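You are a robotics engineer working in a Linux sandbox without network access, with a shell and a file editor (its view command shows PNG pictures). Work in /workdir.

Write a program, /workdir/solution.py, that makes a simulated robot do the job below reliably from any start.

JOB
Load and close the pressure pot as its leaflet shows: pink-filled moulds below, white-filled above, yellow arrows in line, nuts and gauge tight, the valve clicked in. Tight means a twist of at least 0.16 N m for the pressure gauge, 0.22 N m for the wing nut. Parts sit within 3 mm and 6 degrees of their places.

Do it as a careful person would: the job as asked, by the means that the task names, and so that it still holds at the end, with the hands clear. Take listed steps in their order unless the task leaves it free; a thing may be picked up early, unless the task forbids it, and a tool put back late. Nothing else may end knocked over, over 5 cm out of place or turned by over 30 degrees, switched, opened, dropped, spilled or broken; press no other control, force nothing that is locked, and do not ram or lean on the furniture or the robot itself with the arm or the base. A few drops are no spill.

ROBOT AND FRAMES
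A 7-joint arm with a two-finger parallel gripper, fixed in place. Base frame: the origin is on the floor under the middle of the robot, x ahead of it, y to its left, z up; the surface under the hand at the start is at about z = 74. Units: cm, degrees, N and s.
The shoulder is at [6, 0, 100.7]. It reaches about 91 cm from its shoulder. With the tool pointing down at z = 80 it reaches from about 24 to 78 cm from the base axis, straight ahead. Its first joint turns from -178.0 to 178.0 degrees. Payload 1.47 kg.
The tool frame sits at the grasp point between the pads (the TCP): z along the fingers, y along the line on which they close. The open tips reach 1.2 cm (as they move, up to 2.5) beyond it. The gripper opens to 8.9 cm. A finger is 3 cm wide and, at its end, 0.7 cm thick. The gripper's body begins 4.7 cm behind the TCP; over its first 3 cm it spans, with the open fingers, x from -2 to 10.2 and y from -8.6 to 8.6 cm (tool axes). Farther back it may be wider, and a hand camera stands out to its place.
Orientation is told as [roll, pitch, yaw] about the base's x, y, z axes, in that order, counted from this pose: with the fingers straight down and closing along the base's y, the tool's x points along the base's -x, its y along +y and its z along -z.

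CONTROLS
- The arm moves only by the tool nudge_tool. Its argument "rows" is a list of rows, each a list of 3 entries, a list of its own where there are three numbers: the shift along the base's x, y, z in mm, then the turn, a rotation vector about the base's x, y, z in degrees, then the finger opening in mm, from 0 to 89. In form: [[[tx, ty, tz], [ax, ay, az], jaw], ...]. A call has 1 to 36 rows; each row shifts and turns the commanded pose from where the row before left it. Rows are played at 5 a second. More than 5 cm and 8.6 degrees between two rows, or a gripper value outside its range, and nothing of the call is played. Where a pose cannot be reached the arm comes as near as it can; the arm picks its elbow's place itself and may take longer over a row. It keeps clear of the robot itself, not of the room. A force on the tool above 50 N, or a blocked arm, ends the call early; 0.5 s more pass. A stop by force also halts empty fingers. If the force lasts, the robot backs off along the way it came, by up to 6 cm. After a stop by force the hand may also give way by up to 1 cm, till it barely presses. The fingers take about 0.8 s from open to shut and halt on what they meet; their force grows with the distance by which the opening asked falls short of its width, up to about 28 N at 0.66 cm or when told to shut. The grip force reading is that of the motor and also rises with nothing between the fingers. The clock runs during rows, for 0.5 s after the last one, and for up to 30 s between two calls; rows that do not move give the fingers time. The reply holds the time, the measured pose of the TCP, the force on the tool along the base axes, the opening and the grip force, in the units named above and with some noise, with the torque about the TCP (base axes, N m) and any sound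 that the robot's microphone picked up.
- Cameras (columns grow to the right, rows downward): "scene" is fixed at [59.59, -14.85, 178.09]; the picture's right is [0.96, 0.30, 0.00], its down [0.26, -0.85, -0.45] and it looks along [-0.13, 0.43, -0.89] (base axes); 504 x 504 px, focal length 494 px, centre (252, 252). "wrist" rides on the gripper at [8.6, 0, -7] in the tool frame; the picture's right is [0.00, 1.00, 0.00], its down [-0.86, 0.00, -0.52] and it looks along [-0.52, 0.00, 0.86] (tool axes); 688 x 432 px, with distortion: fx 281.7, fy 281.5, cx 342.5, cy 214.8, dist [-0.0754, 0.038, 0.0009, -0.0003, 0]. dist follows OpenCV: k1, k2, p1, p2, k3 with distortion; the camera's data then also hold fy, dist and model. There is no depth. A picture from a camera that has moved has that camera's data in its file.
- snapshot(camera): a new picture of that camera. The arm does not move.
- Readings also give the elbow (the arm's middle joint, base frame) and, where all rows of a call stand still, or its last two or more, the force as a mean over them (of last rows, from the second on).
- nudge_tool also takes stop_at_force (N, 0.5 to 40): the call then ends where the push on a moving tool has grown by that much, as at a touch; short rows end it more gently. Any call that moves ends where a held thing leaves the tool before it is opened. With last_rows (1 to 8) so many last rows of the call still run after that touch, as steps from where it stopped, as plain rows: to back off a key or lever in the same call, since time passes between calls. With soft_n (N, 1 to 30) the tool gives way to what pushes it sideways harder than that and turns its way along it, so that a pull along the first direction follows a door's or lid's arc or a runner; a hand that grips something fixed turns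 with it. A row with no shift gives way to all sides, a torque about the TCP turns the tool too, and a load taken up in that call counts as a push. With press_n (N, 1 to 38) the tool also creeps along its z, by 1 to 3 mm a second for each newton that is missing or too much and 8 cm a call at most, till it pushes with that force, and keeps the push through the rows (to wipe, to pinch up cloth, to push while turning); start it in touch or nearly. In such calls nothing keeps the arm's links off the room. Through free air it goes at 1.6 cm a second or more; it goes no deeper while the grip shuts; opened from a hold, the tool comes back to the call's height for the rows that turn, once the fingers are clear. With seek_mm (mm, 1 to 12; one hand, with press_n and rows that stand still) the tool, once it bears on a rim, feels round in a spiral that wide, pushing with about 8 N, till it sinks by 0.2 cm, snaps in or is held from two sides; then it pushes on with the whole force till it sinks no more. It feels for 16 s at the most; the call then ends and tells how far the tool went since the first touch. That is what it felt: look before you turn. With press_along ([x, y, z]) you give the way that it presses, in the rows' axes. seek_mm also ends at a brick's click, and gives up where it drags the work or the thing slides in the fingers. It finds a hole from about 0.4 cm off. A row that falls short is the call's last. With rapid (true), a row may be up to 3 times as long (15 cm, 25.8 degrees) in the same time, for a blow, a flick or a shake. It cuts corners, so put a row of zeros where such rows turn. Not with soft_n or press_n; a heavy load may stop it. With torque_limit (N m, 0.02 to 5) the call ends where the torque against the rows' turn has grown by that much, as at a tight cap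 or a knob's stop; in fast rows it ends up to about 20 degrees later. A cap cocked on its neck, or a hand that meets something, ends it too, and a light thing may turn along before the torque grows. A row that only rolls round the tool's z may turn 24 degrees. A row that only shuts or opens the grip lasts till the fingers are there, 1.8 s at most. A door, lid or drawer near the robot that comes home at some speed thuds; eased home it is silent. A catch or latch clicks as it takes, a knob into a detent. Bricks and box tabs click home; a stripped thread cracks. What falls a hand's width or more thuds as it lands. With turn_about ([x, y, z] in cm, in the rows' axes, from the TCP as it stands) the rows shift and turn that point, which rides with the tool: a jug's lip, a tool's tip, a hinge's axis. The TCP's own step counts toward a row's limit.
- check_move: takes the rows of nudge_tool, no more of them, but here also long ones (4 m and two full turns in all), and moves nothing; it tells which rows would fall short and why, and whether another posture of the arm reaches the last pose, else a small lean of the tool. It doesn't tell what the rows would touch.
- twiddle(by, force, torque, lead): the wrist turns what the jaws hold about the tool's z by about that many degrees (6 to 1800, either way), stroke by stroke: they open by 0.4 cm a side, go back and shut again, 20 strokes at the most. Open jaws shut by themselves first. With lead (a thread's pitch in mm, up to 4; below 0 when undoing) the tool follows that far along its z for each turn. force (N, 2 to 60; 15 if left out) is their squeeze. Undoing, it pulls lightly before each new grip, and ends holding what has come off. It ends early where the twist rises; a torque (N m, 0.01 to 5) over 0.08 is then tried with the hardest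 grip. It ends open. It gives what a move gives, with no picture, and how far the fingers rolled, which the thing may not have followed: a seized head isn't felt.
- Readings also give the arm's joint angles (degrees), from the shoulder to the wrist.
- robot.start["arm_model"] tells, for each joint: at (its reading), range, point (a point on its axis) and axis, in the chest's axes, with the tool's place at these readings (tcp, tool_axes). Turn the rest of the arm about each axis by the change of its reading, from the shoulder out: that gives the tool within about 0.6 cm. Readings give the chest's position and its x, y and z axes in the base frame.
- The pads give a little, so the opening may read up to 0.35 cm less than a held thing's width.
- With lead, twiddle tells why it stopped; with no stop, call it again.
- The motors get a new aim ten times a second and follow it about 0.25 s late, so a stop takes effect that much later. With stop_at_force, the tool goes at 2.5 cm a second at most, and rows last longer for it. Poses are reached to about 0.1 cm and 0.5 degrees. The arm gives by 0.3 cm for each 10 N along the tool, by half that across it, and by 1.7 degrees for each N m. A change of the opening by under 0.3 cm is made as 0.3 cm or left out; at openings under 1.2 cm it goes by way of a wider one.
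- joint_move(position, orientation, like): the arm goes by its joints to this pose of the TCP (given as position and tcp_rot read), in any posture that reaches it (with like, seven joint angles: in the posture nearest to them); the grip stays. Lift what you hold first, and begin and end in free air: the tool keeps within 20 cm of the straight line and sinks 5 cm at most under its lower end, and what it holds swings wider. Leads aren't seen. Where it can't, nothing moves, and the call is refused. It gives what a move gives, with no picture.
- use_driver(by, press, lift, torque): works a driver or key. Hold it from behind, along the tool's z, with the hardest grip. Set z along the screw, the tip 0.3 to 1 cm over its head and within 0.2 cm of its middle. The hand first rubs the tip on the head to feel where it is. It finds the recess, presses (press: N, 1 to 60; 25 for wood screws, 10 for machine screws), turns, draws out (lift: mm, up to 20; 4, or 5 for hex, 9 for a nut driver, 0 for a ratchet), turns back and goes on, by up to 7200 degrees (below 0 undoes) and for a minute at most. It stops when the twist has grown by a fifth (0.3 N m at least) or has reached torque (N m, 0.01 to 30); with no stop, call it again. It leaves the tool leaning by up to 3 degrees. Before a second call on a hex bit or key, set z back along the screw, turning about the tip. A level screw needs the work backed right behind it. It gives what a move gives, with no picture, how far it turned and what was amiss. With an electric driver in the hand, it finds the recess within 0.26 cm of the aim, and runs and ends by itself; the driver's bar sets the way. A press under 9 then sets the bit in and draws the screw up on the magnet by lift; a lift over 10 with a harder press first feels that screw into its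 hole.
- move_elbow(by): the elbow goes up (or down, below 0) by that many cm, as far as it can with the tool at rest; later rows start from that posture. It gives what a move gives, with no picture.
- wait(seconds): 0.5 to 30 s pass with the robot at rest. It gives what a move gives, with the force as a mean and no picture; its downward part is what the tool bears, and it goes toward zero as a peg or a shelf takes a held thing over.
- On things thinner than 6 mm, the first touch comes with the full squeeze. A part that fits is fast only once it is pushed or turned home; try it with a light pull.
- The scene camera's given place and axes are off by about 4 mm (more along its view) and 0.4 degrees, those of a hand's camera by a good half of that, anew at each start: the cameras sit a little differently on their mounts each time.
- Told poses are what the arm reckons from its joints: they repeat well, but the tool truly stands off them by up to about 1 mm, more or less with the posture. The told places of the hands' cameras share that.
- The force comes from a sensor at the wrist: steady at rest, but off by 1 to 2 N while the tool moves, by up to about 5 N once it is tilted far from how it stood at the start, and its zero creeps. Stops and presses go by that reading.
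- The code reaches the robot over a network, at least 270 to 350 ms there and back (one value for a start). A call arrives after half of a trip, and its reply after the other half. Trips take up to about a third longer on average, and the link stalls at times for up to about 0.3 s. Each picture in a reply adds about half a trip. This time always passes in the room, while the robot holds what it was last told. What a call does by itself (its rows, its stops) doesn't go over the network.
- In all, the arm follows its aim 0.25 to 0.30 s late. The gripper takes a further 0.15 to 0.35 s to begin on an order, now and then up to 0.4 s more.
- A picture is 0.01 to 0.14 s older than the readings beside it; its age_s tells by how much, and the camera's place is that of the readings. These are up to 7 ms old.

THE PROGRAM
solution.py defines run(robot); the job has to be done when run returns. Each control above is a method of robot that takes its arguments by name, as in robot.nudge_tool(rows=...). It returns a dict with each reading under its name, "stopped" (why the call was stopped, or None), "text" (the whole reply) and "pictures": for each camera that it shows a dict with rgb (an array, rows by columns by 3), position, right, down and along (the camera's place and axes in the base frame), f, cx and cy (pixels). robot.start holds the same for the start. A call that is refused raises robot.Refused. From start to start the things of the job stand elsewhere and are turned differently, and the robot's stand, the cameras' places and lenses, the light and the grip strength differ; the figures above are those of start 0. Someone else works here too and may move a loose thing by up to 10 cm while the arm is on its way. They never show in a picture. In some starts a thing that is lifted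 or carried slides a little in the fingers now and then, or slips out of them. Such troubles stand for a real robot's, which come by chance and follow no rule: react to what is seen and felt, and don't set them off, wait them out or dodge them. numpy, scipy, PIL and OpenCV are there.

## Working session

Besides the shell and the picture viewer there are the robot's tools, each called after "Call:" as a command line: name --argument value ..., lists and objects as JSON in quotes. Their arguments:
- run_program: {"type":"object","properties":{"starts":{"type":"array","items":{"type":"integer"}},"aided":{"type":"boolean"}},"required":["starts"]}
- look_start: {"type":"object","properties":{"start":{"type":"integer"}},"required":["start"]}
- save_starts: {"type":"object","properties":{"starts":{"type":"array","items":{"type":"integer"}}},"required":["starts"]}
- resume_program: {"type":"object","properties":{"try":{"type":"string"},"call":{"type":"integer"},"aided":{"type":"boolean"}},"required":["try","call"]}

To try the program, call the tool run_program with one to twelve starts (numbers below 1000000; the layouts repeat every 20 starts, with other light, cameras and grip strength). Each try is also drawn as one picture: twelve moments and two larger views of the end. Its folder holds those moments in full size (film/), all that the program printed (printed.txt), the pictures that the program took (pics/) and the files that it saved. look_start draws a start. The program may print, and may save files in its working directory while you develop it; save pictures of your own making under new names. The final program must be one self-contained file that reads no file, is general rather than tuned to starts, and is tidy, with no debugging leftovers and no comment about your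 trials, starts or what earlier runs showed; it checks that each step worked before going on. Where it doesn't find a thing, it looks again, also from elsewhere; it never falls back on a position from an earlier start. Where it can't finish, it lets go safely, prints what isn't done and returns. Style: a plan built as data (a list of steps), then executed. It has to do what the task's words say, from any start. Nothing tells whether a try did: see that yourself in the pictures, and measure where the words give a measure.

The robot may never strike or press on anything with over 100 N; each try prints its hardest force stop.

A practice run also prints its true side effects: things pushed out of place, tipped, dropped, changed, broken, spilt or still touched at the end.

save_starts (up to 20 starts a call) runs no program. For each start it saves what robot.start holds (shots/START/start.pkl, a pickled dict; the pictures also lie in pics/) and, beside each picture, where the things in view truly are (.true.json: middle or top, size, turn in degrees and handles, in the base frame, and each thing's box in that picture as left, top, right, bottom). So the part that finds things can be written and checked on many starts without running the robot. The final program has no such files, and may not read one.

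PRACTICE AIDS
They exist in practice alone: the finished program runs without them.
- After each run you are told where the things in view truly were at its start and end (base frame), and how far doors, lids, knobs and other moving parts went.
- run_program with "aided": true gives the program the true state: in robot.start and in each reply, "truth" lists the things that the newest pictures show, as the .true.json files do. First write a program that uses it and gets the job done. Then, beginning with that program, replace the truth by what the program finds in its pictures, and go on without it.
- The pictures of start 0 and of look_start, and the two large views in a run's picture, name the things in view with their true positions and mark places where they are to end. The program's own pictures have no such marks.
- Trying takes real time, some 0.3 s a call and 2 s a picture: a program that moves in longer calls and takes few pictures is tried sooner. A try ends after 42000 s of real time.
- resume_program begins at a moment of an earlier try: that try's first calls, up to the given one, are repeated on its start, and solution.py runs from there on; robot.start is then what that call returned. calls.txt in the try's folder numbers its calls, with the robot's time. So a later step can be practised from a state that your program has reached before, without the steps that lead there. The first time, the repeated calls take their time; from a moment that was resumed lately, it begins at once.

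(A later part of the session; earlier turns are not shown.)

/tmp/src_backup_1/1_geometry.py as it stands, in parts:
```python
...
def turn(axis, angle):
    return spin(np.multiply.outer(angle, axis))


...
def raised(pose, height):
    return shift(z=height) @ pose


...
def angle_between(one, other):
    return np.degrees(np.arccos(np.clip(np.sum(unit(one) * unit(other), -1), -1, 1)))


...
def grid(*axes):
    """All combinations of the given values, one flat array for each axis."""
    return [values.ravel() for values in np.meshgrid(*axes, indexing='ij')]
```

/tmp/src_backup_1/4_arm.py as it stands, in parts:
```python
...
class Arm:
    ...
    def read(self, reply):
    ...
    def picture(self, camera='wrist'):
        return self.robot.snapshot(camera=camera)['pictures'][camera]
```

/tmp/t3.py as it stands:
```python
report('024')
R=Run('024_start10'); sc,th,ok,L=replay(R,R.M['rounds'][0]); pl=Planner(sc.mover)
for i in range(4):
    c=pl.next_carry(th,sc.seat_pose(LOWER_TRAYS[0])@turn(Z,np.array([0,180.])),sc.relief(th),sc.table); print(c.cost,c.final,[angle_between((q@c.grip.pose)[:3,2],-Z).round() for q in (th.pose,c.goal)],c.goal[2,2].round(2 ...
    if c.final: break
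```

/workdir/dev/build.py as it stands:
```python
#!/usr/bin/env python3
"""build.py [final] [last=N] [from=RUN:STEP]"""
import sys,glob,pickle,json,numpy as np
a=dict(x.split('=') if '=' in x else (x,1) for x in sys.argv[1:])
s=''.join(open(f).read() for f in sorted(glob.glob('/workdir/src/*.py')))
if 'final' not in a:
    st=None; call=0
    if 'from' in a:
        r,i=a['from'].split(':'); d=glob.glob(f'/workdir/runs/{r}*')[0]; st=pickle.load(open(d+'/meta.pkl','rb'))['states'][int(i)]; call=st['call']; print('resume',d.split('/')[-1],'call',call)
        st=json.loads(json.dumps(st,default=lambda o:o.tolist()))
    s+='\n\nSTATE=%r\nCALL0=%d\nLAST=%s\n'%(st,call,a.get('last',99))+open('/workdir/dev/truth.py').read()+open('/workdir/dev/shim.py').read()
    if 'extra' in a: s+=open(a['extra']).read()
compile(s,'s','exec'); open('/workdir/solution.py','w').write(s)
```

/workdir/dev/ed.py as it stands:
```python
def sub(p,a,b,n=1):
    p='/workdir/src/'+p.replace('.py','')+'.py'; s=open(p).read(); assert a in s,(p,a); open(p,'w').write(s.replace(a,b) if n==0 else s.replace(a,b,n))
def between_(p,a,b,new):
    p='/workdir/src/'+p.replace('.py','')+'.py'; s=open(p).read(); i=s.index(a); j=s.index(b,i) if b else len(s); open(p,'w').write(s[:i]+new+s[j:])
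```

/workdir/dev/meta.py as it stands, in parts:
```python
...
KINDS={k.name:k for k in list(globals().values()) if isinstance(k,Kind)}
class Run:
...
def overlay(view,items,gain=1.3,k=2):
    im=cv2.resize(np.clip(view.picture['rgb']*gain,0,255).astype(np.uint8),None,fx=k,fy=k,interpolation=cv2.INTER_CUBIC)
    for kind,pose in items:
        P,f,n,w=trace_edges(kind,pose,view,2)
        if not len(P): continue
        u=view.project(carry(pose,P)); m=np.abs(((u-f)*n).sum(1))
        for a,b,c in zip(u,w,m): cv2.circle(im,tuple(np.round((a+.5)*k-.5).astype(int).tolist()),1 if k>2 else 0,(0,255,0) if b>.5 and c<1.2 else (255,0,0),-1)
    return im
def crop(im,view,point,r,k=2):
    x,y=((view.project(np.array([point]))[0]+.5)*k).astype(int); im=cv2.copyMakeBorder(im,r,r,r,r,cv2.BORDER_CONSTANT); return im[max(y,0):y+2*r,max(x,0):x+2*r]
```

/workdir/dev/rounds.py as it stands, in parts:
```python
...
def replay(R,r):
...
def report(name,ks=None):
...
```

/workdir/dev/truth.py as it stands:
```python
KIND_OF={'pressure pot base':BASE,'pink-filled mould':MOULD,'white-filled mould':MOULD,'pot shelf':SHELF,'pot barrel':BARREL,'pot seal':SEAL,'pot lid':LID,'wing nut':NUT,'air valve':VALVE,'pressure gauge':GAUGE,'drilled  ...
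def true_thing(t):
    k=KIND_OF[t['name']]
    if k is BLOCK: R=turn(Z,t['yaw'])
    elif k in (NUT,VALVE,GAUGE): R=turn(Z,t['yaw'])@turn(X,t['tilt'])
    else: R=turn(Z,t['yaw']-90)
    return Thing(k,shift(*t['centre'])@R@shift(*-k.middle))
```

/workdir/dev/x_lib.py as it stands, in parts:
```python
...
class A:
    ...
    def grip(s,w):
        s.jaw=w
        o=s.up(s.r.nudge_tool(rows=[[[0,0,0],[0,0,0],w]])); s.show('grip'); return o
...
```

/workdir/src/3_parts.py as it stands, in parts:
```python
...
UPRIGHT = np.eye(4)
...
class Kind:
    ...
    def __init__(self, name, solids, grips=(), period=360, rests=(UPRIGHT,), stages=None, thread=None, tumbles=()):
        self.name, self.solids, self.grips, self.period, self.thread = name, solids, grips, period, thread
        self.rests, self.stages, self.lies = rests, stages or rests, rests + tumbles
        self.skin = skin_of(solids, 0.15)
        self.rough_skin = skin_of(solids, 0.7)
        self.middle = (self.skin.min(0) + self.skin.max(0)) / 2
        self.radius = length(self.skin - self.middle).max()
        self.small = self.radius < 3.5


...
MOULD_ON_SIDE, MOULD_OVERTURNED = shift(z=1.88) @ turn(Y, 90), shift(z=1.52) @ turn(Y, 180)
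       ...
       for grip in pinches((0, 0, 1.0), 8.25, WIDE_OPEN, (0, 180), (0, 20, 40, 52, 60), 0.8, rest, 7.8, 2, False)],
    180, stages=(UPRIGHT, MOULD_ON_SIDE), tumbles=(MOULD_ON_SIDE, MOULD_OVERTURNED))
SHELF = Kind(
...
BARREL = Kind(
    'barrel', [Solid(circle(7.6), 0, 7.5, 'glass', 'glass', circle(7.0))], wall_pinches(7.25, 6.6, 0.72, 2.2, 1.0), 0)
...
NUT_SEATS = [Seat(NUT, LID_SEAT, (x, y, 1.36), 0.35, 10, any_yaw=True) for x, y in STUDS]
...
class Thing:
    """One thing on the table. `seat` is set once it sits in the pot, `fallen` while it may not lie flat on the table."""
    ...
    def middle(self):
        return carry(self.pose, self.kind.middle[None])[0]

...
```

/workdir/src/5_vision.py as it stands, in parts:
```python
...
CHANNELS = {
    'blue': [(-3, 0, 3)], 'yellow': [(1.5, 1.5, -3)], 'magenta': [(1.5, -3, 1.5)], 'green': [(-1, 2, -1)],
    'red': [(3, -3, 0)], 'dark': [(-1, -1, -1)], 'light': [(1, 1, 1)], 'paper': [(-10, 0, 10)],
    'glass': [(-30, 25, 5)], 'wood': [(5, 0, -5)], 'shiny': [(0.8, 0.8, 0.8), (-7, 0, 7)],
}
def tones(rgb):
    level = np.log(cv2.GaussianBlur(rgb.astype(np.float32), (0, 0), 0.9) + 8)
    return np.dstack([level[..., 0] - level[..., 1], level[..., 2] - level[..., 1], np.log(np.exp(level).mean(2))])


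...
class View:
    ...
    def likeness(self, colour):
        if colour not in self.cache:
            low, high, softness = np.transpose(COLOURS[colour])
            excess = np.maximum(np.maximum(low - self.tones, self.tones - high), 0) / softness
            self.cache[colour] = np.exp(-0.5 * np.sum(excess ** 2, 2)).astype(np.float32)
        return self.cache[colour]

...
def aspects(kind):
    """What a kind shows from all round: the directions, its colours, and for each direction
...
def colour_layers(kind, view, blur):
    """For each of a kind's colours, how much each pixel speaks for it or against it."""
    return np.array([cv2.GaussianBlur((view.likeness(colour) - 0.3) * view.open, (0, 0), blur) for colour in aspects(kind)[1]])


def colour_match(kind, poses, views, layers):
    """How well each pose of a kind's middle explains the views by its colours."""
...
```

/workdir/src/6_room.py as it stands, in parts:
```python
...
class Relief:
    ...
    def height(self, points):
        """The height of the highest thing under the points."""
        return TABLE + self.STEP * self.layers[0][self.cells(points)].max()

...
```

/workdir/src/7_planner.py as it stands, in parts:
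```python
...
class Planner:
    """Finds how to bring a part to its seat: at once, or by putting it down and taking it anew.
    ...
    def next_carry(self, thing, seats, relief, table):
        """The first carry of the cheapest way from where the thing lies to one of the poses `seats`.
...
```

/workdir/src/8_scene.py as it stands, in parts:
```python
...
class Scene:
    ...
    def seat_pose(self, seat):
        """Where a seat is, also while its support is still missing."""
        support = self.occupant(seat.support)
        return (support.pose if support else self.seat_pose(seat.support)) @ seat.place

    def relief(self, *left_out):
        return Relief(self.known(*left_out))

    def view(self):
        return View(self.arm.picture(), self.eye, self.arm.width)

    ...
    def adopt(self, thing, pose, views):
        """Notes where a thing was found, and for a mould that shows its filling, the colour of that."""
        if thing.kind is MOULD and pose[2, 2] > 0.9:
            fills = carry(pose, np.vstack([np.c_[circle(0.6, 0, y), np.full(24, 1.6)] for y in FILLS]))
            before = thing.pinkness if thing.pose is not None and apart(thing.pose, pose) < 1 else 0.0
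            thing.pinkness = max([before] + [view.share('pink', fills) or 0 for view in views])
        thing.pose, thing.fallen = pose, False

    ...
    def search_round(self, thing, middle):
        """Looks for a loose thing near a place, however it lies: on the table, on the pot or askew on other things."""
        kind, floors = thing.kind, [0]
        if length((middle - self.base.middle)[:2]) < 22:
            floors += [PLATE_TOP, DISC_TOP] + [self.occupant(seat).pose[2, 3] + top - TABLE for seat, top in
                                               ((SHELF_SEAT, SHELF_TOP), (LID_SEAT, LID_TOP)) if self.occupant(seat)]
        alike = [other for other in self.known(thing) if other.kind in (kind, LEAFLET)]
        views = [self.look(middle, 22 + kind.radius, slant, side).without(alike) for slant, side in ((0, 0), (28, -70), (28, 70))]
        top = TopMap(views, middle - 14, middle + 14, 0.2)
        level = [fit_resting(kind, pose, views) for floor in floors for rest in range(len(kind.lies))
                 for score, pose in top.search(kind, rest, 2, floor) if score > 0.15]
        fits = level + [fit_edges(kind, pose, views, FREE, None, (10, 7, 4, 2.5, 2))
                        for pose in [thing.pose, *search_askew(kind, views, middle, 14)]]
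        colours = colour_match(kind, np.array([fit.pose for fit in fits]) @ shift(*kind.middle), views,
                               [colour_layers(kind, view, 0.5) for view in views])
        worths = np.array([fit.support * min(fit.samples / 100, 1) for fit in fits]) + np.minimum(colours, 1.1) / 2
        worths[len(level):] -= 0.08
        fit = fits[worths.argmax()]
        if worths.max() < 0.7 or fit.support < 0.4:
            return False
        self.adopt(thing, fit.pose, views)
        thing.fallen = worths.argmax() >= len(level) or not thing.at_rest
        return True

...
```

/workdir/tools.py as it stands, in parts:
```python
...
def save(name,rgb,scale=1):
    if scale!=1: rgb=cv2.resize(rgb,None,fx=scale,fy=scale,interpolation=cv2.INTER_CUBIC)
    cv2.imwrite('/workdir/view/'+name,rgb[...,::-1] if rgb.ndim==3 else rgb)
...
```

```bash
cd /workdir && python3 - <<'EOF'
exec(open('dev/ed.py').read())
sub('3_parts','180, stages=(UPRIGHT, MOULD_ON_SIDE), tumbles=','180, tumbles=')
sub('3_parts','self.rests, self.stages, self.lies = rests, stages or rests, rests + tumbles','self.rests, self.lies, self.stages = rests, rests + tumbles, stages or rests + tumbles')
EOF
cat dev/rounds.py /tmp/t3.py | dev/v | tail -4; python3 dev/build.py extra=dev/x_drop.py
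```

```text
38.30510515483378 False [np.float64(40.0), np.float64(40.0)] -1.0
28.39390623200074 False [np.float64(60.0), np.float64(30.0)] 0.0
17.387065443487923 False [np.float64(30.0), np.float64(60.0)] 1.0
6.384519076278665 True [np.float64(0.0), np.float64(0.0)] 1.0
```

Call:
run_program --starts '[8,10,12,14,16,18]' --aided true

```text
start 8: the program ran to its end; ended at 925 s after 475 calls; force stops 0; side effects: none; picture: runs/025_start8/film.png
truly, at the start (base frame, cm): pressure pot base middle [48.5, 47.0, 79.4], turned -128.0 degrees; pot shelf middle [19.5, 43.2, 76.9], turned 154.0 degrees; pink-filled mould middle [26.9, 28.9, 74.8], turned -44.0 degrees; pink-filled mould middle [46.0, 26.4, 74.8], turned 131.0 degrees; white-filled mould middle [37.0, 17.5, 74.8], turned 116.0 degrees; white-filled mould middle [38.0, 36.2, 74.8], turned -31.0 degrees; pot barrel middle [34.5, 63.6, 77.7], turned 134.0 degrees; pot seal middle [11.4, 70.9, 74.5], turned -106.0 degrees; pot lid middle [56.8, 9.1, 75.4], turned -35.0 degrees; pressure gauge middle [63.1, 34.8, 75.8], turned -27.0 degrees; air valve middle [75.7, 33.4, 75.1], turned -156.0 degrees; wing nut middle [70.0, 0.5, 74.8], turned -151.0 degrees; wing nut middle [70.8, 13.9, 74.8], turned 20.0 degrees; wing nut middle [79.1, 10.0, 74.8], turned -96.0 degrees; wing nut middle [68.4, -6.3, 74.8], turned 128.0 degrees
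truly, at the end (base frame, cm): pressure pot base middle [48.5, 47.0, 79.4], turned -128.0 degrees; pot shelf middle [28.9, 50.6, 76.8], turned -166.0 degrees; pink-filled mould middle [46.3, 48.6, 76.6], turned 52.0 degrees; pink-filled mould middle [51.4, 44.6, 76.6], turned 52.0 degrees; white-filled mould middle [37.0, 17.5, 74.8], turned 116.0 degrees; white-filled mould middle [38.0, 36.0, 74.8], turned -31.0 degrees; pot barrel middle [34.7, 63.7, 77.7], turned 134.0 degrees; pot seal middle [11.4, 70.9, 74.5], turned -106.0 degrees; pot lid middle [56.8, 9.1, 75.4], turned -35.0 degrees; pressure gauge middle [63.1, 34.8, 75.8], turned -27.0 degrees; air valve middle [75.7, 33.4, 75.1], turned -156.0 degrees; wing nut middle [70.0, 0.5, 74.8], turned -151.0 degrees; wing nut middle [70.8, 13.9, 74.8], turned 20.0 degrees; wing nut middle [79.1, 10.0, 74.8], turned -96.0 degrees; wing nut middle [68.4, -6.3, 74.8], turned 128.0 degrees; pressure pot leaflet middle [62.1, 65.7, 87.3], turned -49.0 degrees
Stopped: could not find the shelf. Not done: stand the shelf over them ['2:the mould slipped out', '4:the shelf slipped out', '4:could not find the shelf', '4:could not find the shelf', '4:could not find the shelf', '4:could not find the shelf']

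start 10: the program ran to its end; ended at 1363 s after 727 calls; force stops 0; side effects: none; picture: runs/025_start10/film.png
truly, at the start (base frame, cm): pressure pot base middle [42.5, 45.5, 79.4], turned -45.0 degrees; pot shelf middle [16.1, 44.1, 76.9], turned -56.0 degrees; pink-filled mould middle [23.8, 32.2, 74.8], turned -33.0 degrees; pink-filled mould middle [36.7, 30.5, 74.8], turned -64.0 degrees; white-filled mould middle [35.3, 20.7, 74.8], turned -46.0 degrees; white-filled mould middle [28.7, 37.2, 74.8], turned -40.0 degrees; pot barrel middle [29.7, 58.7, 77.7], turned 45.0 degrees; pot seal middle [2.9, 63.7, 74.5], turned -106.0 degrees; pot lid middle [52.4, 13.9, 75.4], turned 148.0 degrees; pressure gauge middle [65.5, 20.8, 75.8], turned 159.0 degrees; air valve middle [53.4, 37.6, 75.1], turned -62.0 degrees; wing nut middle [74.1, 4.8, 74.8], turned 118.0 degrees; wing nut middle [68.3, 33.7, 74.8], turned 39.0 degrees; wing nut middle [77.4, 13.1, 74.8], turned 43.0 degrees; wing nut middle [59.9, 41.2, 74.8], turned -76.0 degrees; drilled block middle [57.6, 29.3, 74.9], turned -45.0 degrees
truly, at the end (base frame, cm): pressure pot base middle [42.5, 45.5, 79.4], turned -45.0 degrees; pot shelf middle [42.9, 46.0, 78.7], turned -45.0 degrees; pink-filled mould middle [40.6, 43.6, 76.6], turned -45.0 degrees; white-filled mould middle [45.2, 48.3, 79.6], turned -46.0 degrees; white-filled mould middle [40.6, 43.8, 79.6], turned -45.0 degrees; pot barrel middle [45.8, 35.8, 80.7], turned -25.0 degrees; pot seal middle [2.9, 63.7, 74.5], turned -106.0 degrees; pot lid middle [52.4, 13.9, 75.4], turned 148.0 degrees; pressure gauge middle [65.5, 20.8, 75.8], turned 159.0 degrees; air valve middle [52.7, 41.1, 75.1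], turned 161.0 degrees; wing nut middle [74.1, 4.8, 74.8], turned 118.0 degrees; wing nut middle [68.3, 33.7, 74.8], turned 39.0 degrees; wing nut middle [77.4, 13.1, 74.8], turned 43.0 degrees; wing nut middle [59.9, 41.2, 74.8], turned -76.0 degrees; pressure pot leaflet middle [61.6, 62.8, 87.3], turned -51.0 degrees; drilled block middle [58.1, 29.1, 74.9], turned -45.0 degrees
Stopped: could not find the barrel. Not done: put the barrel on; put t ['2:the mould slipped out', '4:the shelf slipped out', '5:the mould slipped out', '8:the barrel slipped out', '8:could not find the barrel', '8:could not find the barrel', '8:could not find the barrel', '8:could not find the barrel']

start 12: the program ran to its end; ended at 992 s after 495 calls; force stops 0; side effects: pot mould on the floor; picture: runs/025_start12/film.png
truly, at the start (base frame, cm): pressure pot base middle [40.0, 47.6, 79.4], turned -141.0 degrees; pot shelf middle [6.4, 47.5, 76.9], turned -42.0 degrees; pink-filled mould middle [15.1, 35.5, 74.8], turned -40.0 degrees; pink-filled mould middle [62.6, 30.2, 74.8], turned 169.0 degrees; white-filled mould middle [26.9, 22.3, 74.8], turned -120.0 degrees; white-filled mould middle [25.0, 39.5, 74.8], turned 45.0 degrees; pot barrel middle [24.1, 59.3, 77.7], turned 52.0 degrees; pot seal middle [6.5, 73.4, 74.5], turned 124.0 degrees; pot lid middle [45.3, 15.3, 75.4], turned -49.0 degrees; pressure gauge middle [52.2, 39.7, 75.8], turned 31.0 degrees; air valve middle [61.1, -4.5, 75.1], turned -125.0 degrees; wing nut middle [73.6, 21.1, 74.8], turned 177.0 degrees; wing nut middle [50.8, 2.1, 74.8], turned -116.0 degrees; wing nut middle [26.4, 31.3, 74.8], turned 121.0 degrees; wing nut middle [65.8, 20.3, 74.8], turned 142.0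 degrees; drilled block middle [50.6, 29.3, 74.9], turned -45.0 degrees
truly, at the end (base frame, cm): pressure pot base middle [40.0, 47.6, 79.4], turned -141.0 degrees; pot shelf middle [40.5, 47.1, 78.7], turned 39.0 degrees; pink-filled mould middle [42.4, 44.6, 76.6], turned -141.0 degrees; white-filled mould middle [26.9, 22.3, 74.8], turned -120.0 degrees; pot barrel middle [24.1, 59.3, 77.7], turned 52.0 degrees; pot seal middle [6.5, 73.4, 74.5], turned 124.0 degrees; pot lid middle [45.3, 15.3, 75.4], turned -49.0 degrees; pressure gauge middle [52.2, 39.7, 75.8], turned 31.0 degrees; air valve middle [61.1, -4.5, 75.1], turned -125.0 degrees; wing nut middle [73.6, 21.1, 74.8], turned 177.0 degrees; wing nut middle [50.8, 2.1, 74.8], turned -116.0 degrees; wing nut middle [26.4, 31.3, 74.8], turned 121.0 degrees; wing nut middle [65.8, 20.3, 74.8], turned 142.0 degrees; pressure pot leaflet middle [59.8, 60.5, 87.3], turned -45.0 degrees; drilled block middle [50.6, 29.3, 74.9], turned -45.0 degrees
Stopped: could not find the mould. Not done: put a white-filled mould ['2:the mould slipped out', '4:the shelf slipped out', '5:the mould slipped out', '5:could not find the mould', '5:could not find the mould', '5:could not find the mould', '5:could not find the mould']

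start 14: the program ran to its end; ended at 558 s after 299 calls; force stops 0; side effects: pot mould on the floor; picture: runs/025_start14/film.png
truly, at the start (base frame, cm): pressure pot base middle [50.6, 42.9, 79.4], turned -39.0 degrees; pot shelf middle [27.8, 48.7, 76.9], turned -34.0 degrees; pink-filled mould middle [31.0, 30.3, 74.8], turned -42.0 degrees; pink-filled mould middle [43.4, 30.1, 74.8], turned -52.0 degrees; white-filled mould middle [41.0, 20.4, 74.8], turned -26.0 degrees; white-filled mould middle [35.8, 37.2, 74.8], turned -40.0 degrees; pot barrel middle [38.0, 62.9, 77.7], turned 44.0 degrees; pot seal middle [9.7, 66.7, 74.5], turned -168.0 degrees; pot lid middle [59.8, 15.6, 75.4], turned 138.0 degrees; pressure gauge middle [84.4, 17.6, 75.8], turned 47.0 degrees; air valve middle [76.7, 17.9, 75.1], turned -36.0 degrees; wing nut middle [67.2, -5.4, 74.8], turned -58.0 degrees; wing nut middle [49.1, 8.8, 74.8], turned 84.0 degrees; wing nut middle [78.2, 7.5, 74.8], turned 126.0 degrees; wing nut middle [69.2, 5.2, 74.8], turned 42.0 degrees
truly, at the end (base frame, cm): pressure pot base middle [50.6, 42.9, 79.4], turned -39.0 degrees; pot shelf middle [27.8, 48.7, 76.9], turned -34.0 degrees; pink-filled mould middle [31.0, 30.4, 74.8], turned -42.0 degrees; white-filled mould middle [41.0, 20.4, 74.8], turned -26.0 degrees; white-filled mould middle [35.8, 37.2, 74.8], turned -40.0 degrees; pot barrel middle [38.0, 62.9, 77.7], turned 44.0 degrees; pot seal middle [9.7, 66.7, 74.5], turned -168.0 degrees; pot lid middle [59.8, 15.6, 75.4], turned 138.0 degrees; pressure gauge middle [84.4, 17.6, 75.8], turned 47.0 degrees; air valve middle [76.7, 17.9, 75.1], turned -36.0 degrees; wing nut middle [67.2, -5.4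, 74.8], turned -58.0 degrees; wing nut middle [49.1, 8.8, 74.8], turned 84.0 degrees; wing nut middle [78.2, 7.5, 74.8], turned 126.0 degrees; wing nut middle [69.2, 5.2, 74.8], turned 42.0 degrees; drilled block middle [64.7, 29.3, 74.9], turned -45.0 degrees; pressure pot leaflet middle [74.5, 56.9, 87.3], turned -51.0 degrees
Stopped: could not find the mould. Not done: put a pink-filled mould o ['2:the mould slipped out', '2:could not find the mould', '2:could not find the mould', '2:could not find the mould', '2:could not find the mould']

start 16: the program ran to its end; ended at 1616 s after 752 calls; force stops 0; side effects: pot mould was dropped, not set down; pot mould was dropped, not set down; pot shelf was dropped, not set down; pot lid was dropped, not set down; picture: runs/025_start16/film.png
truly, at the start (base frame, cm): pressure pot base middle [43.6, 49.9, 79.4], turned -51.0 degrees; pot shelf middle [11.1, 49.2, 76.9], turned -35.0 degrees; pink-filled mould middle [19.0, 36.0, 74.8], turned -26.0 degrees; pink-filled mould middle [34.6, 33.0, 74.8], turned -35.0 degrees; white-filled mould middle [28.7, 27.2, 74.8], turned 152.0 degrees; white-filled mould middle [24.1, 42.2, 74.8], turned -27.0 degrees; pot barrel middle [27.0, 63.0, 77.7], turned 33.0 degrees; pot seal middle [2.5, 73.7, 74.5], turned -46.0 degrees; pot lid middle [46.7, 16.6, 75.4], turned 120.0 degrees; pressure gauge middle [62.6, 37.8, 75.8], turned 157.0 degrees; air valve middle [60.8, 2.9, 75.1], turned -61.0 degrees; wing nut middle [61.3, 22.3, 74.8], turned -62.0 degrees; wing nut middle [66.3, 33.3, 74.8], turned 39.0 degrees; wing nut middle [68.5, 28.0, 74.8], turned -127.0 degrees; wing nut middle [55.7, 40.2, 74.8], turned 147.0 degrees; drilled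 block middle [54.1, 32.9, 74.9], turned -45.0 degrees
truly, at the end (base frame, cm): pressure pot base middle [43.6, 49.9, 79.4], turned -51.0 degrees; pot shelf middle [44.1, 50.3, 78.7], turned 129.0 degrees; pot barrel middle [44.1, 50.3, 78.9], turned 153.0 degrees; pot seal middle [44.0, 50.3, 82.5], turned 22.0 degrees; pot lid middle [44.1, 50.3, 84.5], turned -51.0 degrees; pressure gauge middle [61.2, 40.5, 76.1], turned -155.0 degrees; air valve middle [60.8, 2.9, 75.1], turned -61.0 degrees; wing nut middle [61.3, 22.3, 74.8], turned -62.0 degrees; wing nut middle [43.7, 60.0, 85.5], turned 55.0 degrees; wing nut middle [41.8, 42.1, 84.4], turned 173.0 degrees; wing nut middle [44.4, 40.5, 85.5], turned 147.0 degrees; pressure pot leaflet middle [55.0, 70.1, 87.3], turned -41.0 degrees; drilled block middle [55.8, 32.2, 74.9], turned -66.0 degrees
Stopped: there is no way to take hold of the wing nut. Not done: put a ['2:the mould slipped out', '4:the shelf slipped out', '5:the mould slipped out', '8:the barrel slipped out', '9:the seal slipped out', '10:the lid slipped out', '11:the wing nut slipped out', '13:the wing nut slipped out']

start 18: the program ran to its end; ended at 1150 s after 608 calls; force stops 0; side effects: none; picture: runs/025_start18/film.png
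truly, at the start (base frame, cm): pressure pot base middle [43.2, 38.8, 79.4], turned -43.0 degrees; pot shelf middle [21.1, 31.6, 76.9], turned -44.0 degrees; pink-filled mould middle [1.4, 50.6, 74.8], turned 29.0 degrees; pink-filled mould middle [60.6, 32.6, 74.8], turned -116.0 degrees; white-filled mould middle [29.5, 18.5, 74.8], turned -46.0 degrees; white-filled mould middle [36.1, 25.3, 74.8], turned -67.0 degrees; pot barrel middle [29.7, 51.6, 77.7], turned 45.0 degrees; pot seal middle [12.5, 69.0, 74.5], turned -64.0 degrees; pot lid middle [47.8, 12.7, 75.4], turned 45.0 degrees; pressure gauge middle [55.4, 24.5, 76.7], turned -45.0 degrees; air valve middle [62.7, 8.0, 75.1], turned -148.0 degrees; wing nut middle [71.5, 22.5, 74.8], turned -35.0 degrees; wing nut middle [69.8, 4.0, 74.8], turned -40.0 degrees; wing nut middle [57.8, 2.1, 74.8], turned 94.0 degrees; wing nut middle [64.0, -0.8, 74.8], turned 173.0 degrees
truly, at the end (base frame, cm): pressure pot base middle [43.2, 38.8, 79.4], turned -43.0 degrees; pot shelf middle [43.6, 39.3, 78.7], turned 137.0 degrees; pink-filled mould middle [41.2, 36.8, 76.6], turned -43.0 degrees; white-filled mould middle [41.3, 37.0, 79.6], turned -44.0 degrees; white-filled mould middle [45.8, 41.9, 79.6], turned -42.0 degrees; pot barrel middle [49.4, 30.4, 80.9], turned 32.0 degrees; pot seal middle [12.5, 69.0, 74.5], turned -64.0 degrees; pot lid middle [47.8, 12.6, 75.4], turned 45.0 degrees; pressure gauge middle [56.4, 23.4, 77.0], turned -41.0 degrees; air valve middle [62.7, 8.0, 75.1], turned -148.0 degrees; wing nut middle [71.5, 22.5, 74.8], turned -35.0 degrees; wing nut middle [69.8, 4.0, 74.8], turned -40.0 degrees; wing nut middle [57.8, 2.1, 74.8], turned 94.0 degrees; wing nut middle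 [64.0, -0.8, 74.8], turned 173.0 degrees; pressure pot leaflet middle [66.3, 50.8, 87.3], turned -48.0 degrees; drilled block middle [58.2, 21.6, 74.9], turned -45.0 degrees
Stopped: could not find the barrel. Not done: put the barrel on; put t ['2:the mould slipped out', '4:the shelf slipped out', '5:the mould slipped out', '8:the barrel slipped out', '8:could not find the barrel', '8:could not find the barrel', '8:could not find the barrel', '8:could not find the barrel']
```

```bash
cd /workdir && (cat dev/rounds.py; cat <<'EOF'
report('025')
ims=[]
for name,kn in (('025_start8','shelf'),('025_start10','barrel'),('025_start18','barrel'),('025_start16','wing nut')):
    R=Run(name); r=[r for r in R.M['rounds'] if r['things'][r['i']][0]==kn][-1 if kn=='wing nut' else 0]; kind=KINDS[kn]
    for n in r['pics']:
        v=R.view(n); ims.append(crop(overlay(v,[(kind,r['pose'])] if r['found'] else [],1.2,1),v,Thing(kind,r['pose']).middle,130,1))
T.save('a.png',T.grid(ims,6))
EOF
) | dev/v; dev/lg 025_start16 11 24 | grep -v "fit#" | head -70
```

```text
025_start10 0 mould True askew s0.84 n370 c0.83 w1.17 tilt17 ('true', 16, 'err', [-0.1, -0.1, -0.0], 'far3')
025_start10 1 shelf True askew s0.90 n1402 c1.13 w1.37 tilt8 ('true', 8, 'err', [-0.0, -0.1, -0.1], 'far2')
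025_start10 2 mould True level s0.93 n276 c1.22 w1.48 tilt180 ('true', 180, 'err', [-0.0, -0.2, -0.1], 'far7')
025_start10 3 barrel True level s0.57 n916 c0.34 w0.74 tilt0 ('true', 0, 'err', [0.0, -0.1, 0.0], 'far0')
025_start10 4 mould True level s0.93 n268 c1.40 w1.48 tilt180 ('true', 180, 'err', [0.0, -0.2, -0.1], 'far0')
025_start10 5 mould True level s0.93 n268 c1.43 w1.48 tilt180 ('true', 180, 'err', [-0.0, -0.2, -0.1], 'far0')
025_start10 6 mould True level s0.81 n352 c0.84 w1.23 tilt90 ('true', 90, 'err', [-0.0, -0.1, -0.1], 'far0')
025_start10 7 barrel False askew s0.22 n926 c0.31 w0.29 tilt87 ('true', 26, 'err', [0.6, -3.0, -4.6], 'far2')
025_start10 9 barrel False askew s0.27 n879 c0.45 w0.41 tilt56 ('true', 26, 'err', [1.3, -3.6, -3.7], 'far10')
025_start10 10 barrel False askew s0.53 n93 c-0.04 w0.40 tilt15 ('true', 26, 'err', [-1.2, 0.5, 4.2], 'far40')
025_start10 11 barrel False askew s0.69 n43 c-0.01 w0.21 tilt14 ('true', 26, 'err', [-2.0, 0.2, 4.6], 'far44')
025_start10 12 barrel False askew s0.32 n126 c-0.06 w0.21 tilt73 ('true', 26, 'err', [7.7, -25.1, 14.4], 'far48')
025_start10 16 barrel False askew s0.53 n93 c-0.04 w0.39 tilt15 ('true', 26, 'err', [-1.4, 0.3, 4.3], 'far39')
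025_start10 22 barrel False askew s0.17 n922 c0.38 w0.28 tilt80 ('true', 26, 'err', [-2.2, -3.9, -4.6], 'far1')
025_start12 0 mould True askew s0.89 n532 c1.17 w1.36 tilt1 ('true', 0, 'err', [-0.0, -0.0, -0.1], 'far0')
025_start12 1 shelf True askew s0.69 n1342 c0.62 w0.92 tilt74 ('true', 74, 'err', [0.0, 0.0, -0.1], 'far2')
025_start12 2 mould False level s0.14 n73 c-0.09 w0.05 tilt90 ('true', 180, 'err', [-48.5, 43.6, 75.1], 'far70')
025_start12 4 mould False askew s0.02 n356 c0.47 w0.17 tilt39 ('true', 180, 'err', [-38.3, 65.0, 76.0], 'far77')
025_start12 6 mould False askew s0.00 n235 c0.23 w0.04 tilt39 ('true', 180, 'err', [-37.5, 64.2, 80.6], 'far69')
025_start12 10 mould False level s0.06 n66 c-0.06 w0.01 tilt90 ('true', 180, 'err', [-47.6, 42.7, 75.1], 'far62')
025_start14 0 mould False askew s0.00 n364 c0.39 w0.11 tilt34 ('true', 0, 'err', [4.3, -31.9, 80.1], 'far49')
025_start14 2 mould False askew s0.00 n540 c0.60 w0.22 tilt33 ('true', 0, 'err', [26.8, -29.8, 74.7], 'far41')
025_start16 0 mould True askew s0.78 n426 c1.05 w1.23 tilt18 ('true', 19, 'err', [-0.0, -0.1, -0.1], 'far1')
025_start16 1 shelf True level s0.94 n1403 c1.27 w1.49 tilt0 ('true', 0, 'err', [-0.1, -0.1, -0.1], 'far2')
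025_start16 2 mould True askew s0.91 n540 c1.20 w1.38 tilt21 ('true', 22, 'err', [-0.0, -0.0, -0.1], 'far1')
025_start16 3 barrel False askew s0.19 n926 c0.34 w0.28 tilt99 ('true', 27, 'err', [-3.1, -2.6, -4.5], 'far5')
025_start16 5 seal True askew s0.97 n864 c1.18 w1.44 tilt1 ('true', 1, 'err', [-0.0, -0.1, -0.2], 'far2')
025_start16 6 lid True askew s0.94 n1074 c0.99 w1.36 tilt8 ('true', 8, 'err', [-0.0, -0.1, -0.1], 'far3')
025_start16 7 wing nut True level s0.68 n699 c0.89 w1.13 tilt90 ('true', 90, 'err', [-0.0, -0.0, 0.0], 'far9')
025_start16 8 wing nut True askew s0.70 n633 c0.88 w1.06 tilt88 ('true', 90, 'err', [-0.0, -0.1, -0.2], 'far17')
025_start16 9 wing nut True level s0.74 n671 c1.05 w1.27 tilt88 ('true', 90, 'err', [0.0, -0.1, 0.0], 'far0')
025_start16 10 wing nut True askew s0.63 n518 c0.53 w0.82 tilt87 ('true', 113, 'err', [-0.5, -0.3, -0.2], 'far2')
025_start16 11 wing nut True askew s0.84 n620 c0.54 w1.03 tilt112 ('true', 113, 'err', [-0.1, -0.1, -0.0], 'far1')
025_start18 0 mould True askew s0.85 n532 c1.01 w1.27 tilt20 ('true', 21, 'err', [-0.1, -0.1, -0.2], 'far3')
025_start18 1 shelf True askew s0.87 n1406 c1.24 w1.34 tilt0 ('true', 0, 'err', [-0.0, -0.1, -0.1], 'far3')
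025_start18 2 mould True askew s0.89 n540 c1.15 w1.36 tilt1 ('true', 0, 'err', [-0.1, -0.1, -0.1], 'far5')
025_start18 3 barrel False level s0.26 n916 c-0.20 w0.16 tilt0 ('true', 28, 'err', [0.6, -1.2, -1.4], 'far3')
025_start18 5 barrel False askew s0.21 n905 c0.16 w0.21 tilt81 ('true', 28, 'err', [1.4, -1.4, -3.1], 'far10')
025_start18 6 barrel False level s0.19 n942 c-0.14 w0.12 tilt0 ('true', 28, 'err', [-1.8, -0.4, -3.2], 'far1')
025_start18 7 barrel False askew s0.62 n858 c0.06 w0.57 tilt28 ('true', 28, 'err', [-0.1, -0.2, -0.1], 'far11')
025_start18 8 barrel False askew s0.12 n246 c-0.10 w-0.01 tilt54 ('true', 28, 'err', [-24.9, 0.3, 6.1], 'far48')
025_start18 14 barrel False askew s0.09 n300 c-0.11 w-0.05 tilt43 ('true', 28, 'err', [-35.1, 2.8, 10.6], 'far45')
025_start8 0 mould True level s0.89 n164 c0.48 w1.13 tilt180 ('true', 43, 'err', [-0.0, -0.1, -0.1], 'far4')
025_start8 1 mould True level s0.82 n532 c1.15 w1.37 tilt0 ('true', 0, 'err', [0.0, -0.1, -0.0], 'far1')
025_start8 2 shelf False askew s0.25 n27 c0.91 w0.44 tilt98 ('true', 155, 'err', [-0.7, -2.5, -0.9], 'far12')
025_start8 3 shelf False askew s0.04 n25 c1.00 w0.43 tilt96 ('true', 155, 'err', [-0.8, -1.6, -0.9], 'far12')
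025_start8 4 shelf False askew s0.16 n10 c0.58 w0.23 tilt95 ('true', 155, 'err', [0.9, -0.8, 0.4], 'far19')
025_start8 5 shelf False askew s0.19 n1388 c0.64 w0.43 tilt22 ('true', 155, 'err', [-0.0, -0.1, 0.0], 'far1')
025_start8 6 shelf False askew s0.21 n1390 c0.57 w0.41 tilt23 ('true', 155, 'err', [-0.0, -0.2, 0.0], 'far6')
025_start8 7 shelf False askew s0.19 n1383 c0.61 w0.41 tilt23 ('true', 155, 'err', [0.0, -0.1, 0.1], 'far5')
025_start8 9 shelf False askew s0.16 n38 c0.89 w0.43 tilt96 ('true', 155, 'err', [-0.7, -2.1, -0.8], 'far11')
025_start8 10 shelf False askew s0.26 n1042 c0.28 w0.32 tilt23 ('true', 155, 'err', [-0.0, -0.2, -0.1], 'far19')
025_start8 11 shelf False askew s0.21 n1396 c0.65 w0.45 tilt23 ('true', 155, 'err', [0.0, -0.1, 0.1], 'far1')
025_start8 12 shelf False askew s0.22 n1394 c0.72 w0.50 tilt23 ('true', 155, 'err', [-0.0, -0.2, 0.0], 'far6')
025_start8 13 shelf False askew s0.19 n1384 c0.71 w0.47 tilt22 ('true', 155, 'err', [0.1, -0.1, 0.1], 'far5')
025_start8 15 shelf False askew s0.32 n29 c0.82 w0.42 tilt98 ('true', 155, 'err', [-1.8, -2.9, -1.5], 'far10')
025_start8 16 shelf False askew s0.00 n25 c0.57 w0.20 tilt95 ('true', 155, 'err', [2.3, -0.5, 1.3], 'far19')
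025_start8 17 shelf False askew s0.20 n1389 c0.68 w0.46 tilt22 ('true', 155, 'err', [0.0, -0.1, 0.0], 'far1')
025_start8 18 shelf False askew s0.18 n1384 c0.57 w0.38 tilt23 ('true', 155, 'err', [-0.0, -0.1, 0.0], 'far5')
025_start8 19 shelf False askew s0.21 n1391 c0.61 w0.44 tilt22 ('true', 155, 'err', [-0.1, -0.1, -0.0], 'far6')
025_start8 20 shelf False askew s0.00 n61 c0.93 w0.39 tilt93 ('true', 155, 'err', [-0.5, -1.9, -0.9], 'far9')
025_start8 22 shelf False askew s0.40 n24 c0.29 w0.16 tilt89 ('true', 155, 'err', [1.7, 0.1, 1.5], 'far20')
025_start8 23 shelf False askew s0.20 n1395 c0.66 w0.45 tilt22 ('true', 155, 'err', [0.0, -0.1, 0.0], 'far1')
025_start8 24 shelf False askew s0.19 n1384 c0.62 w0.42 tilt23 ('true', 155, 'err', [0.0, -0.1, 0.0], 'far5')
025_start8 25 shelf False askew s0.19 n1387 c0.68 w0.45 tilt23 ('true', 155, 'err', [0.0, -0.2, 0.1], 'far4')
STEP 11 put a nut on its stud call 494 t1012 cpu68
 = locate (56.21 40.90 74.70) pink0.00 err(-.09 -.10 0 -.28)
 = relocation cost5.0 w0.0 final0 tilt 20>20
 = next_carry cost5.0 w0.0 final0 tilt 20>20
X drop nut on gauge (60.46 36.79 86.78)
!! TROUBLE the nut slipped out
 > put_back
 > find_pot
 = search_round True (62.49 28.16 74.80) tilt90 fallen0 true (62.5 28.2 74.8) yaw174 tilt90
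 = locate (62.40 28.17 74.80) pink0.00 err(-.10 -.03 0 -1.88)
 = next_carry cost15.5 w2.2 final0 tilt 0>0
 > set_down
 = lower .00
 = locate (52.91 13.73 74.80) pink0.00 err(.01 -.07 0 -.66)
 = next_carry cost10.4 w3.8 final0 tilt 60>30
 > set_down
 = lower .06
 = locate (49.99 19.93 75.09) pink0.00 err(-.01 -.07 -.01 -.38)
 = next_carry cost3.7 w1.6 final1 tilt 0>0
 > fit_in nut
 = lower -.06
 = held_fast FAST
 = confirm off(-.34 9.71 -1.36)
STEP 12 skip call 592 t1227 cpu90
STEP 13 put a nut on its stud call 592 t1227 cpu90
 = locate (66.12 33.15 74.80) pink0.00 err(-.08 -.05 0 .38)
 = next_carry cost14.4 w3.8 final0 tilt 0>0
X drop nut on base (36.58 46.30 86.93)
!! TROUBLE the nut slipped out
 > put_back
 > find_pot
 = search_round True (22.49 36.83 74.63) tilt88 fallen1 true (22.5 36.9 74.8) yaw-134 tilt90
 = locate (22.49 36.83 74.63) pink0.00 err(-.01 -.07 -.17 -3.27)
!! TROUBLE there is no way to take hold of the nut
 > put_back
 > find_pot
 = search_round True (22.51 36.82 74.80) tilt88 fallen0 true (22.5 36.9 74.8) yaw-134 tilt90
 = locate (22.43 36.81 74.80) pink0.00 err(-.07 -.09 0 .21)
 = next_carry cost11.5 w3.8 final0 tilt 60>30
 > set_down
 = lower .08
 = locate (50.03 19.90 75.09) pink0.00 err(-.07 -.10 -.01 -.52)
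 = next_carry cost4.2 w1.6 final1 tilt 15>15
 > fit_in nut
 = lower -.04
 = held_fast FAST
 = confirm off(.35 -9.71 -1.36)
STEP 14 skip call 683 t1432 cpu109
STEP 15 put a nut on its stud call 683 t1432 cpu109
 = locate (68.51 27.87 74.80) pink0.00 err(.01 -.13 0 -.36)
 = next_carry cost11.7 w3.8 final0 tilt 60>30
X drop nut on base (43.59 42.90 90.00)
!! TROUBLE the nut slipped out
 > put_back
 > find_pot
 = search_round True (41.30 41.78 84.16) tilt87 fallen1 true (41.8 42.1 84.4) yaw173 tilt113
 = locate (41.30 41.78 84.16) pink0.00 err(-.50 -.32 -.24 58.75)
!! TROUBLE there is no way to take hold of the nut
 > put_back
 > find_pot
 = search_round True (41.73 41.99 84.36) tilt112 fallen1 true (41.8 42.1 84.4) yaw173 tilt113
 = locate (41.73 41.99 84.36) pink0.00 err(-.07 -.11 -.04 -.43)
!! TROUBLE there is no way to take hold of the nut
 > put_back
 > find_pot
 = search_round True (41.73 42.00 84.38) tilt112 fallen1 true (41.8 42.1 84.4) yaw173 tilt113
 = locate (41.73 42.00 84.38) pink0.00 err(-.07 -.10 -.02 -.19)
!! TROUBLE there is no way to take hold of the nut
 > put_back
 > find_pot
```

View /workdir/view/a.png

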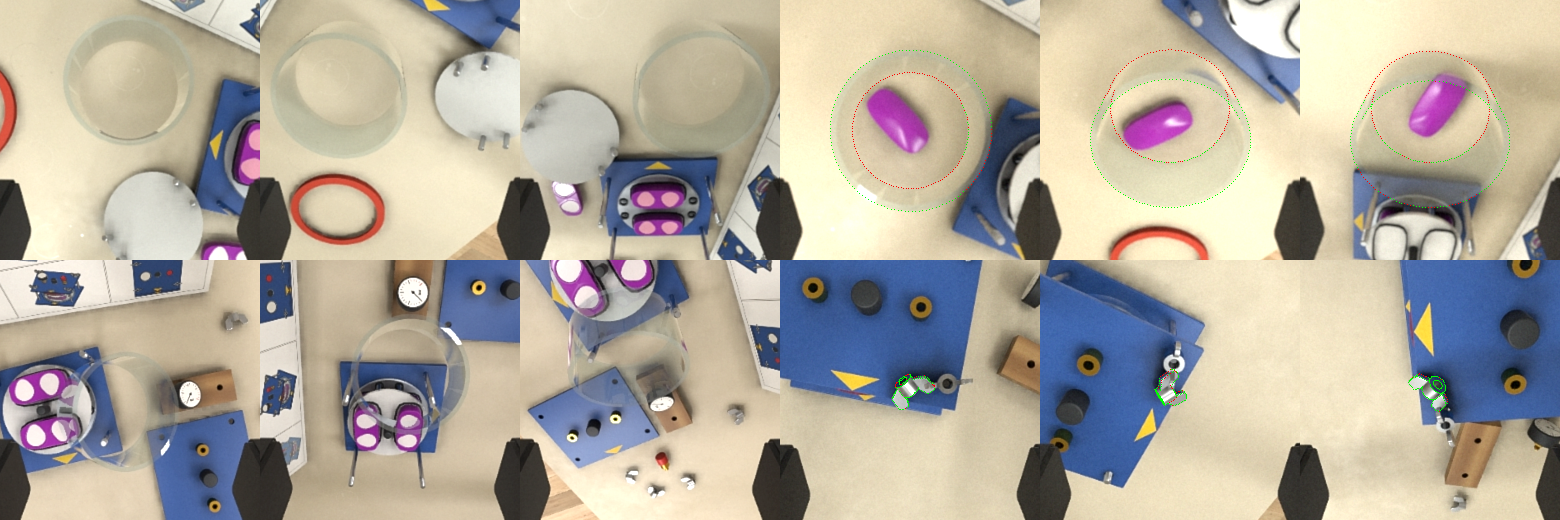

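```bash
cd /workdir && (cat dev/rounds.py; cat <<'EOF'
ims=[]
for name,k in (('025_start10',7),('025_start16',3),('025_start18',3)):
    R=Run(name); r=R.M['rounds'][k]
    for n in r['pics'][:2]:
        v=R.view(n); m=r['middle']; g=v.picture['rgb']/v.eye.table_rgb@np.float32(CHANNELS['glass'][0])
        t=v.tones[...,0].astype(np.float32); d=cv2.GaussianBlur(t,(0,0),1.2)-cv2.medianBlur(t,5)*0-cv2.GaussianBlur(t,(0,0),4)
        ims+= [crop(overlay(v,[],1.2,1),v,m,130,1),crop(np.dstack([np.clip(v.likeness('glass')*255,0,255)]*3).astype(np.uint8),v,m,130,1),crop(np.dstack([np.clip(128-d*8000,0,255)]*3).astype(np.uint8),v,m,130,1)]
T.save('a.png',T.grid(ims,6))
EOF
) | dev/v
```

```text
(no output)
```

View /workdir/view/a.png

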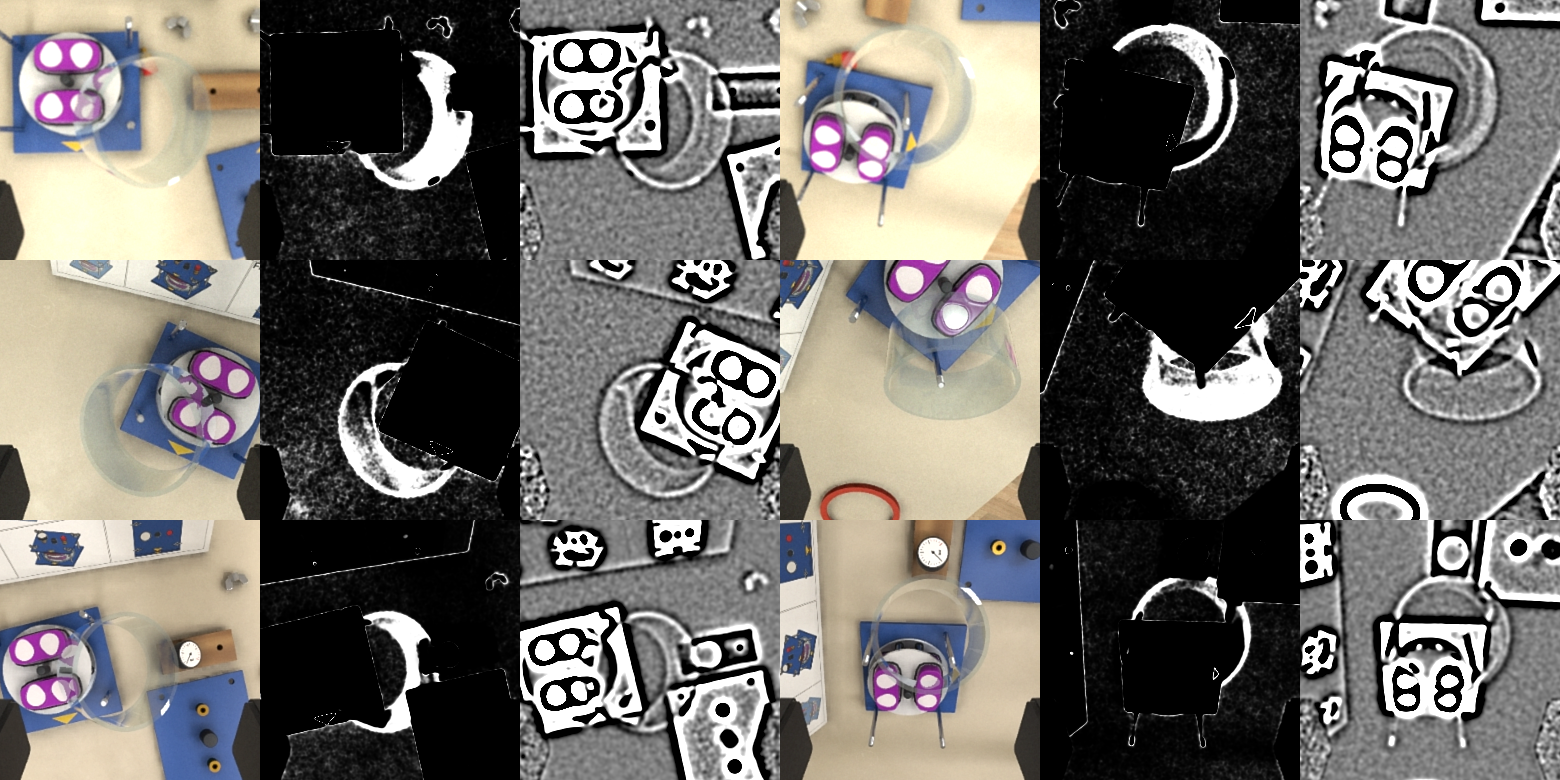

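```bash
cd /workdir && python3 - <<'EOF'
exec(open('dev/ed.py').read())
between_('5_vision','def colour_layers(','def colour_match(','''def colour_layers(kind, view, blur):
    """For each of a kind's colours, how much each pixel speaks for it or against it. Glass shows over the bare table only."""
    against = view.likeness('table') if kind is BARREL else 0.3
    return np.array([cv2.GaussianBlur((view.likeness(colour) - against) * view.open, (0, 0), blur) for colour in aspects(kind)[1]])


''')
EOF
(cat dev/rounds.py; cat <<'EOF'
report('025_start10',[3,7,9,22]); report('025_start16',[3]); report('025_start18',[3,5,6,7])
EOF
) | dev/v
```

```text
025_start10 3 barrel False askew s0.57 n916 c0.40 w0.69 tilt1 ('true', 0, 'err', [0.0, -0.2, 0.0], 'far0')
025_start10 7 barrel False askew s0.38 n916 c0.45 w0.52 tilt21 ('true', 26, 'err', [0.2, -0.1, -1.0], 'far2')
025_start10 9 barrel True askew s0.66 n917 c0.50 w0.83 tilt26 ('true', 26, 'err', [0.0, -0.1, -0.0], 'far10')
025_start10 22 barrel True askew s0.70 n916 c0.79 w1.01 tilt26 ('true', 26, 'err', [-0.0, -0.1, -0.0], 'far1')
025_start16 3 barrel True askew s0.73 n942 c0.82 w1.06 tilt27 ('true', 27, 'err', [-0.1, -0.1, -0.0], 'far5')
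025_start18 3 barrel False askew s0.56 n916 c0.36 w0.66 tilt28 ('true', 28, 'err', [-0.1, -0.2, -0.2], 'far3')
025_start18 5 barrel True askew s0.59 n913 c0.62 w0.82 tilt28 ('true', 28, 'err', [-0.1, -0.1, -0.1], 'far10')
025_start18 6 barrel False askew s0.56 n916 c0.38 w0.67 tilt28 ('true', 28, 'err', [-0.1, -0.1, -0.1], 'far1')
025_start18 7 barrel True askew s0.63 n858 c0.37 w0.73 tilt28 ('true', 28, 'err', [-0.1, -0.2, -0.1], 'far11')
```

```bash
cd /workdir && python3 - <<'EOF'
exec(open('dev/ed.py').read())
sub('8_scene','''        if worths.max() < 0.7 or fit.support < 0.4:
            return False
        self.adopt(thing, fit.pose, views)
''','''        if worths.max() < 0.6 or fit.support < 0.45:
            return False
        found = Thing(kind, fit.pose)
        sunk = self.relief(thing).height(found.middle[None]) - found.lowest
        self.adopt(thing, raised(fit.pose, sunk if 0 < sunk < 0.35 else 0), views)
''')
EOF
(cat dev/rounds.py; cat <<'EOF'
R=Run('025_start16')
for k in (8,10,11):
    sc,th,ok,L=replay(R,R.M['rounds'][k]); pl=Planner(sc.mover); print(L['sunk'],th.lowest)
    try:
        c=pl.next_carry(th,sc.seat_pose(NUT_SEATS[2])@turn(Z,np.arange(0,360,15.)),sc.relief(th),sc.table); print(c.cost,c.final,c.grip.width,[angle_between((q@c.grip.pose)[:3,2],-Z).round() for q in (th.pose,c.goal)],c.goal[2,2].round(2))
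    except Trouble as e: print(e)
EOF
) | dev/v
```

```text
0.2033111436938384 74.0
3.4734795847368596 False 0.0 [np.float64(0.0), np.float64(0.0)] 0.03
1.192670809020285 82.43232919097971
there is no way to take hold of the wing nut
0.2918709231129242 83.625
6.318844276559433 False 0.0 [np.float64(0.0), np.float64(0.0)] -0.37
```

```bash
cd /workdir && python3 dev/build.py
```

```text
(no output)
```

Call:
run_program --starts '[28,49,70,91,112,134,156,177,198,219]' --aided true

```text
start 28: the simulator could not run this start; take another

start 49: the simulator could not run this start; take another

start 70: the simulator could not run this start; take another

start 91: the simulator could not run this start; take another

start 112: the simulator could not run this start; take another

start 134: the simulator could not run this start; take another

start 156: the simulator could not run this start; take another

start 177: the simulator could not run this start; take another

start 198: the simulator could not run this start; take another

start 219: the simulator could not run this start; take another
```

```bash
cd /workdir && ls runs | tail -14 && python3 -c "compile(open('solution.py').read(),'s','exec'); print('compiles')" && wc -c solution.py && df -h . | tail -1 && du -sh runs && free -g | head -2
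```

```text
025_start14
025_start16
025_start18
025_start8
026_start112
026_start134
026_start156
026_start177
026_start198
026_start219
026_start28
026_start49
026_start70
026_start91
compiles
109526 solution.py
/dev/vda        252G  3.9G   78G   5% /
2.5G	runs
               total        used        free      shared  buff/cache   available
Mem:               3           0           3           0           0           3
```

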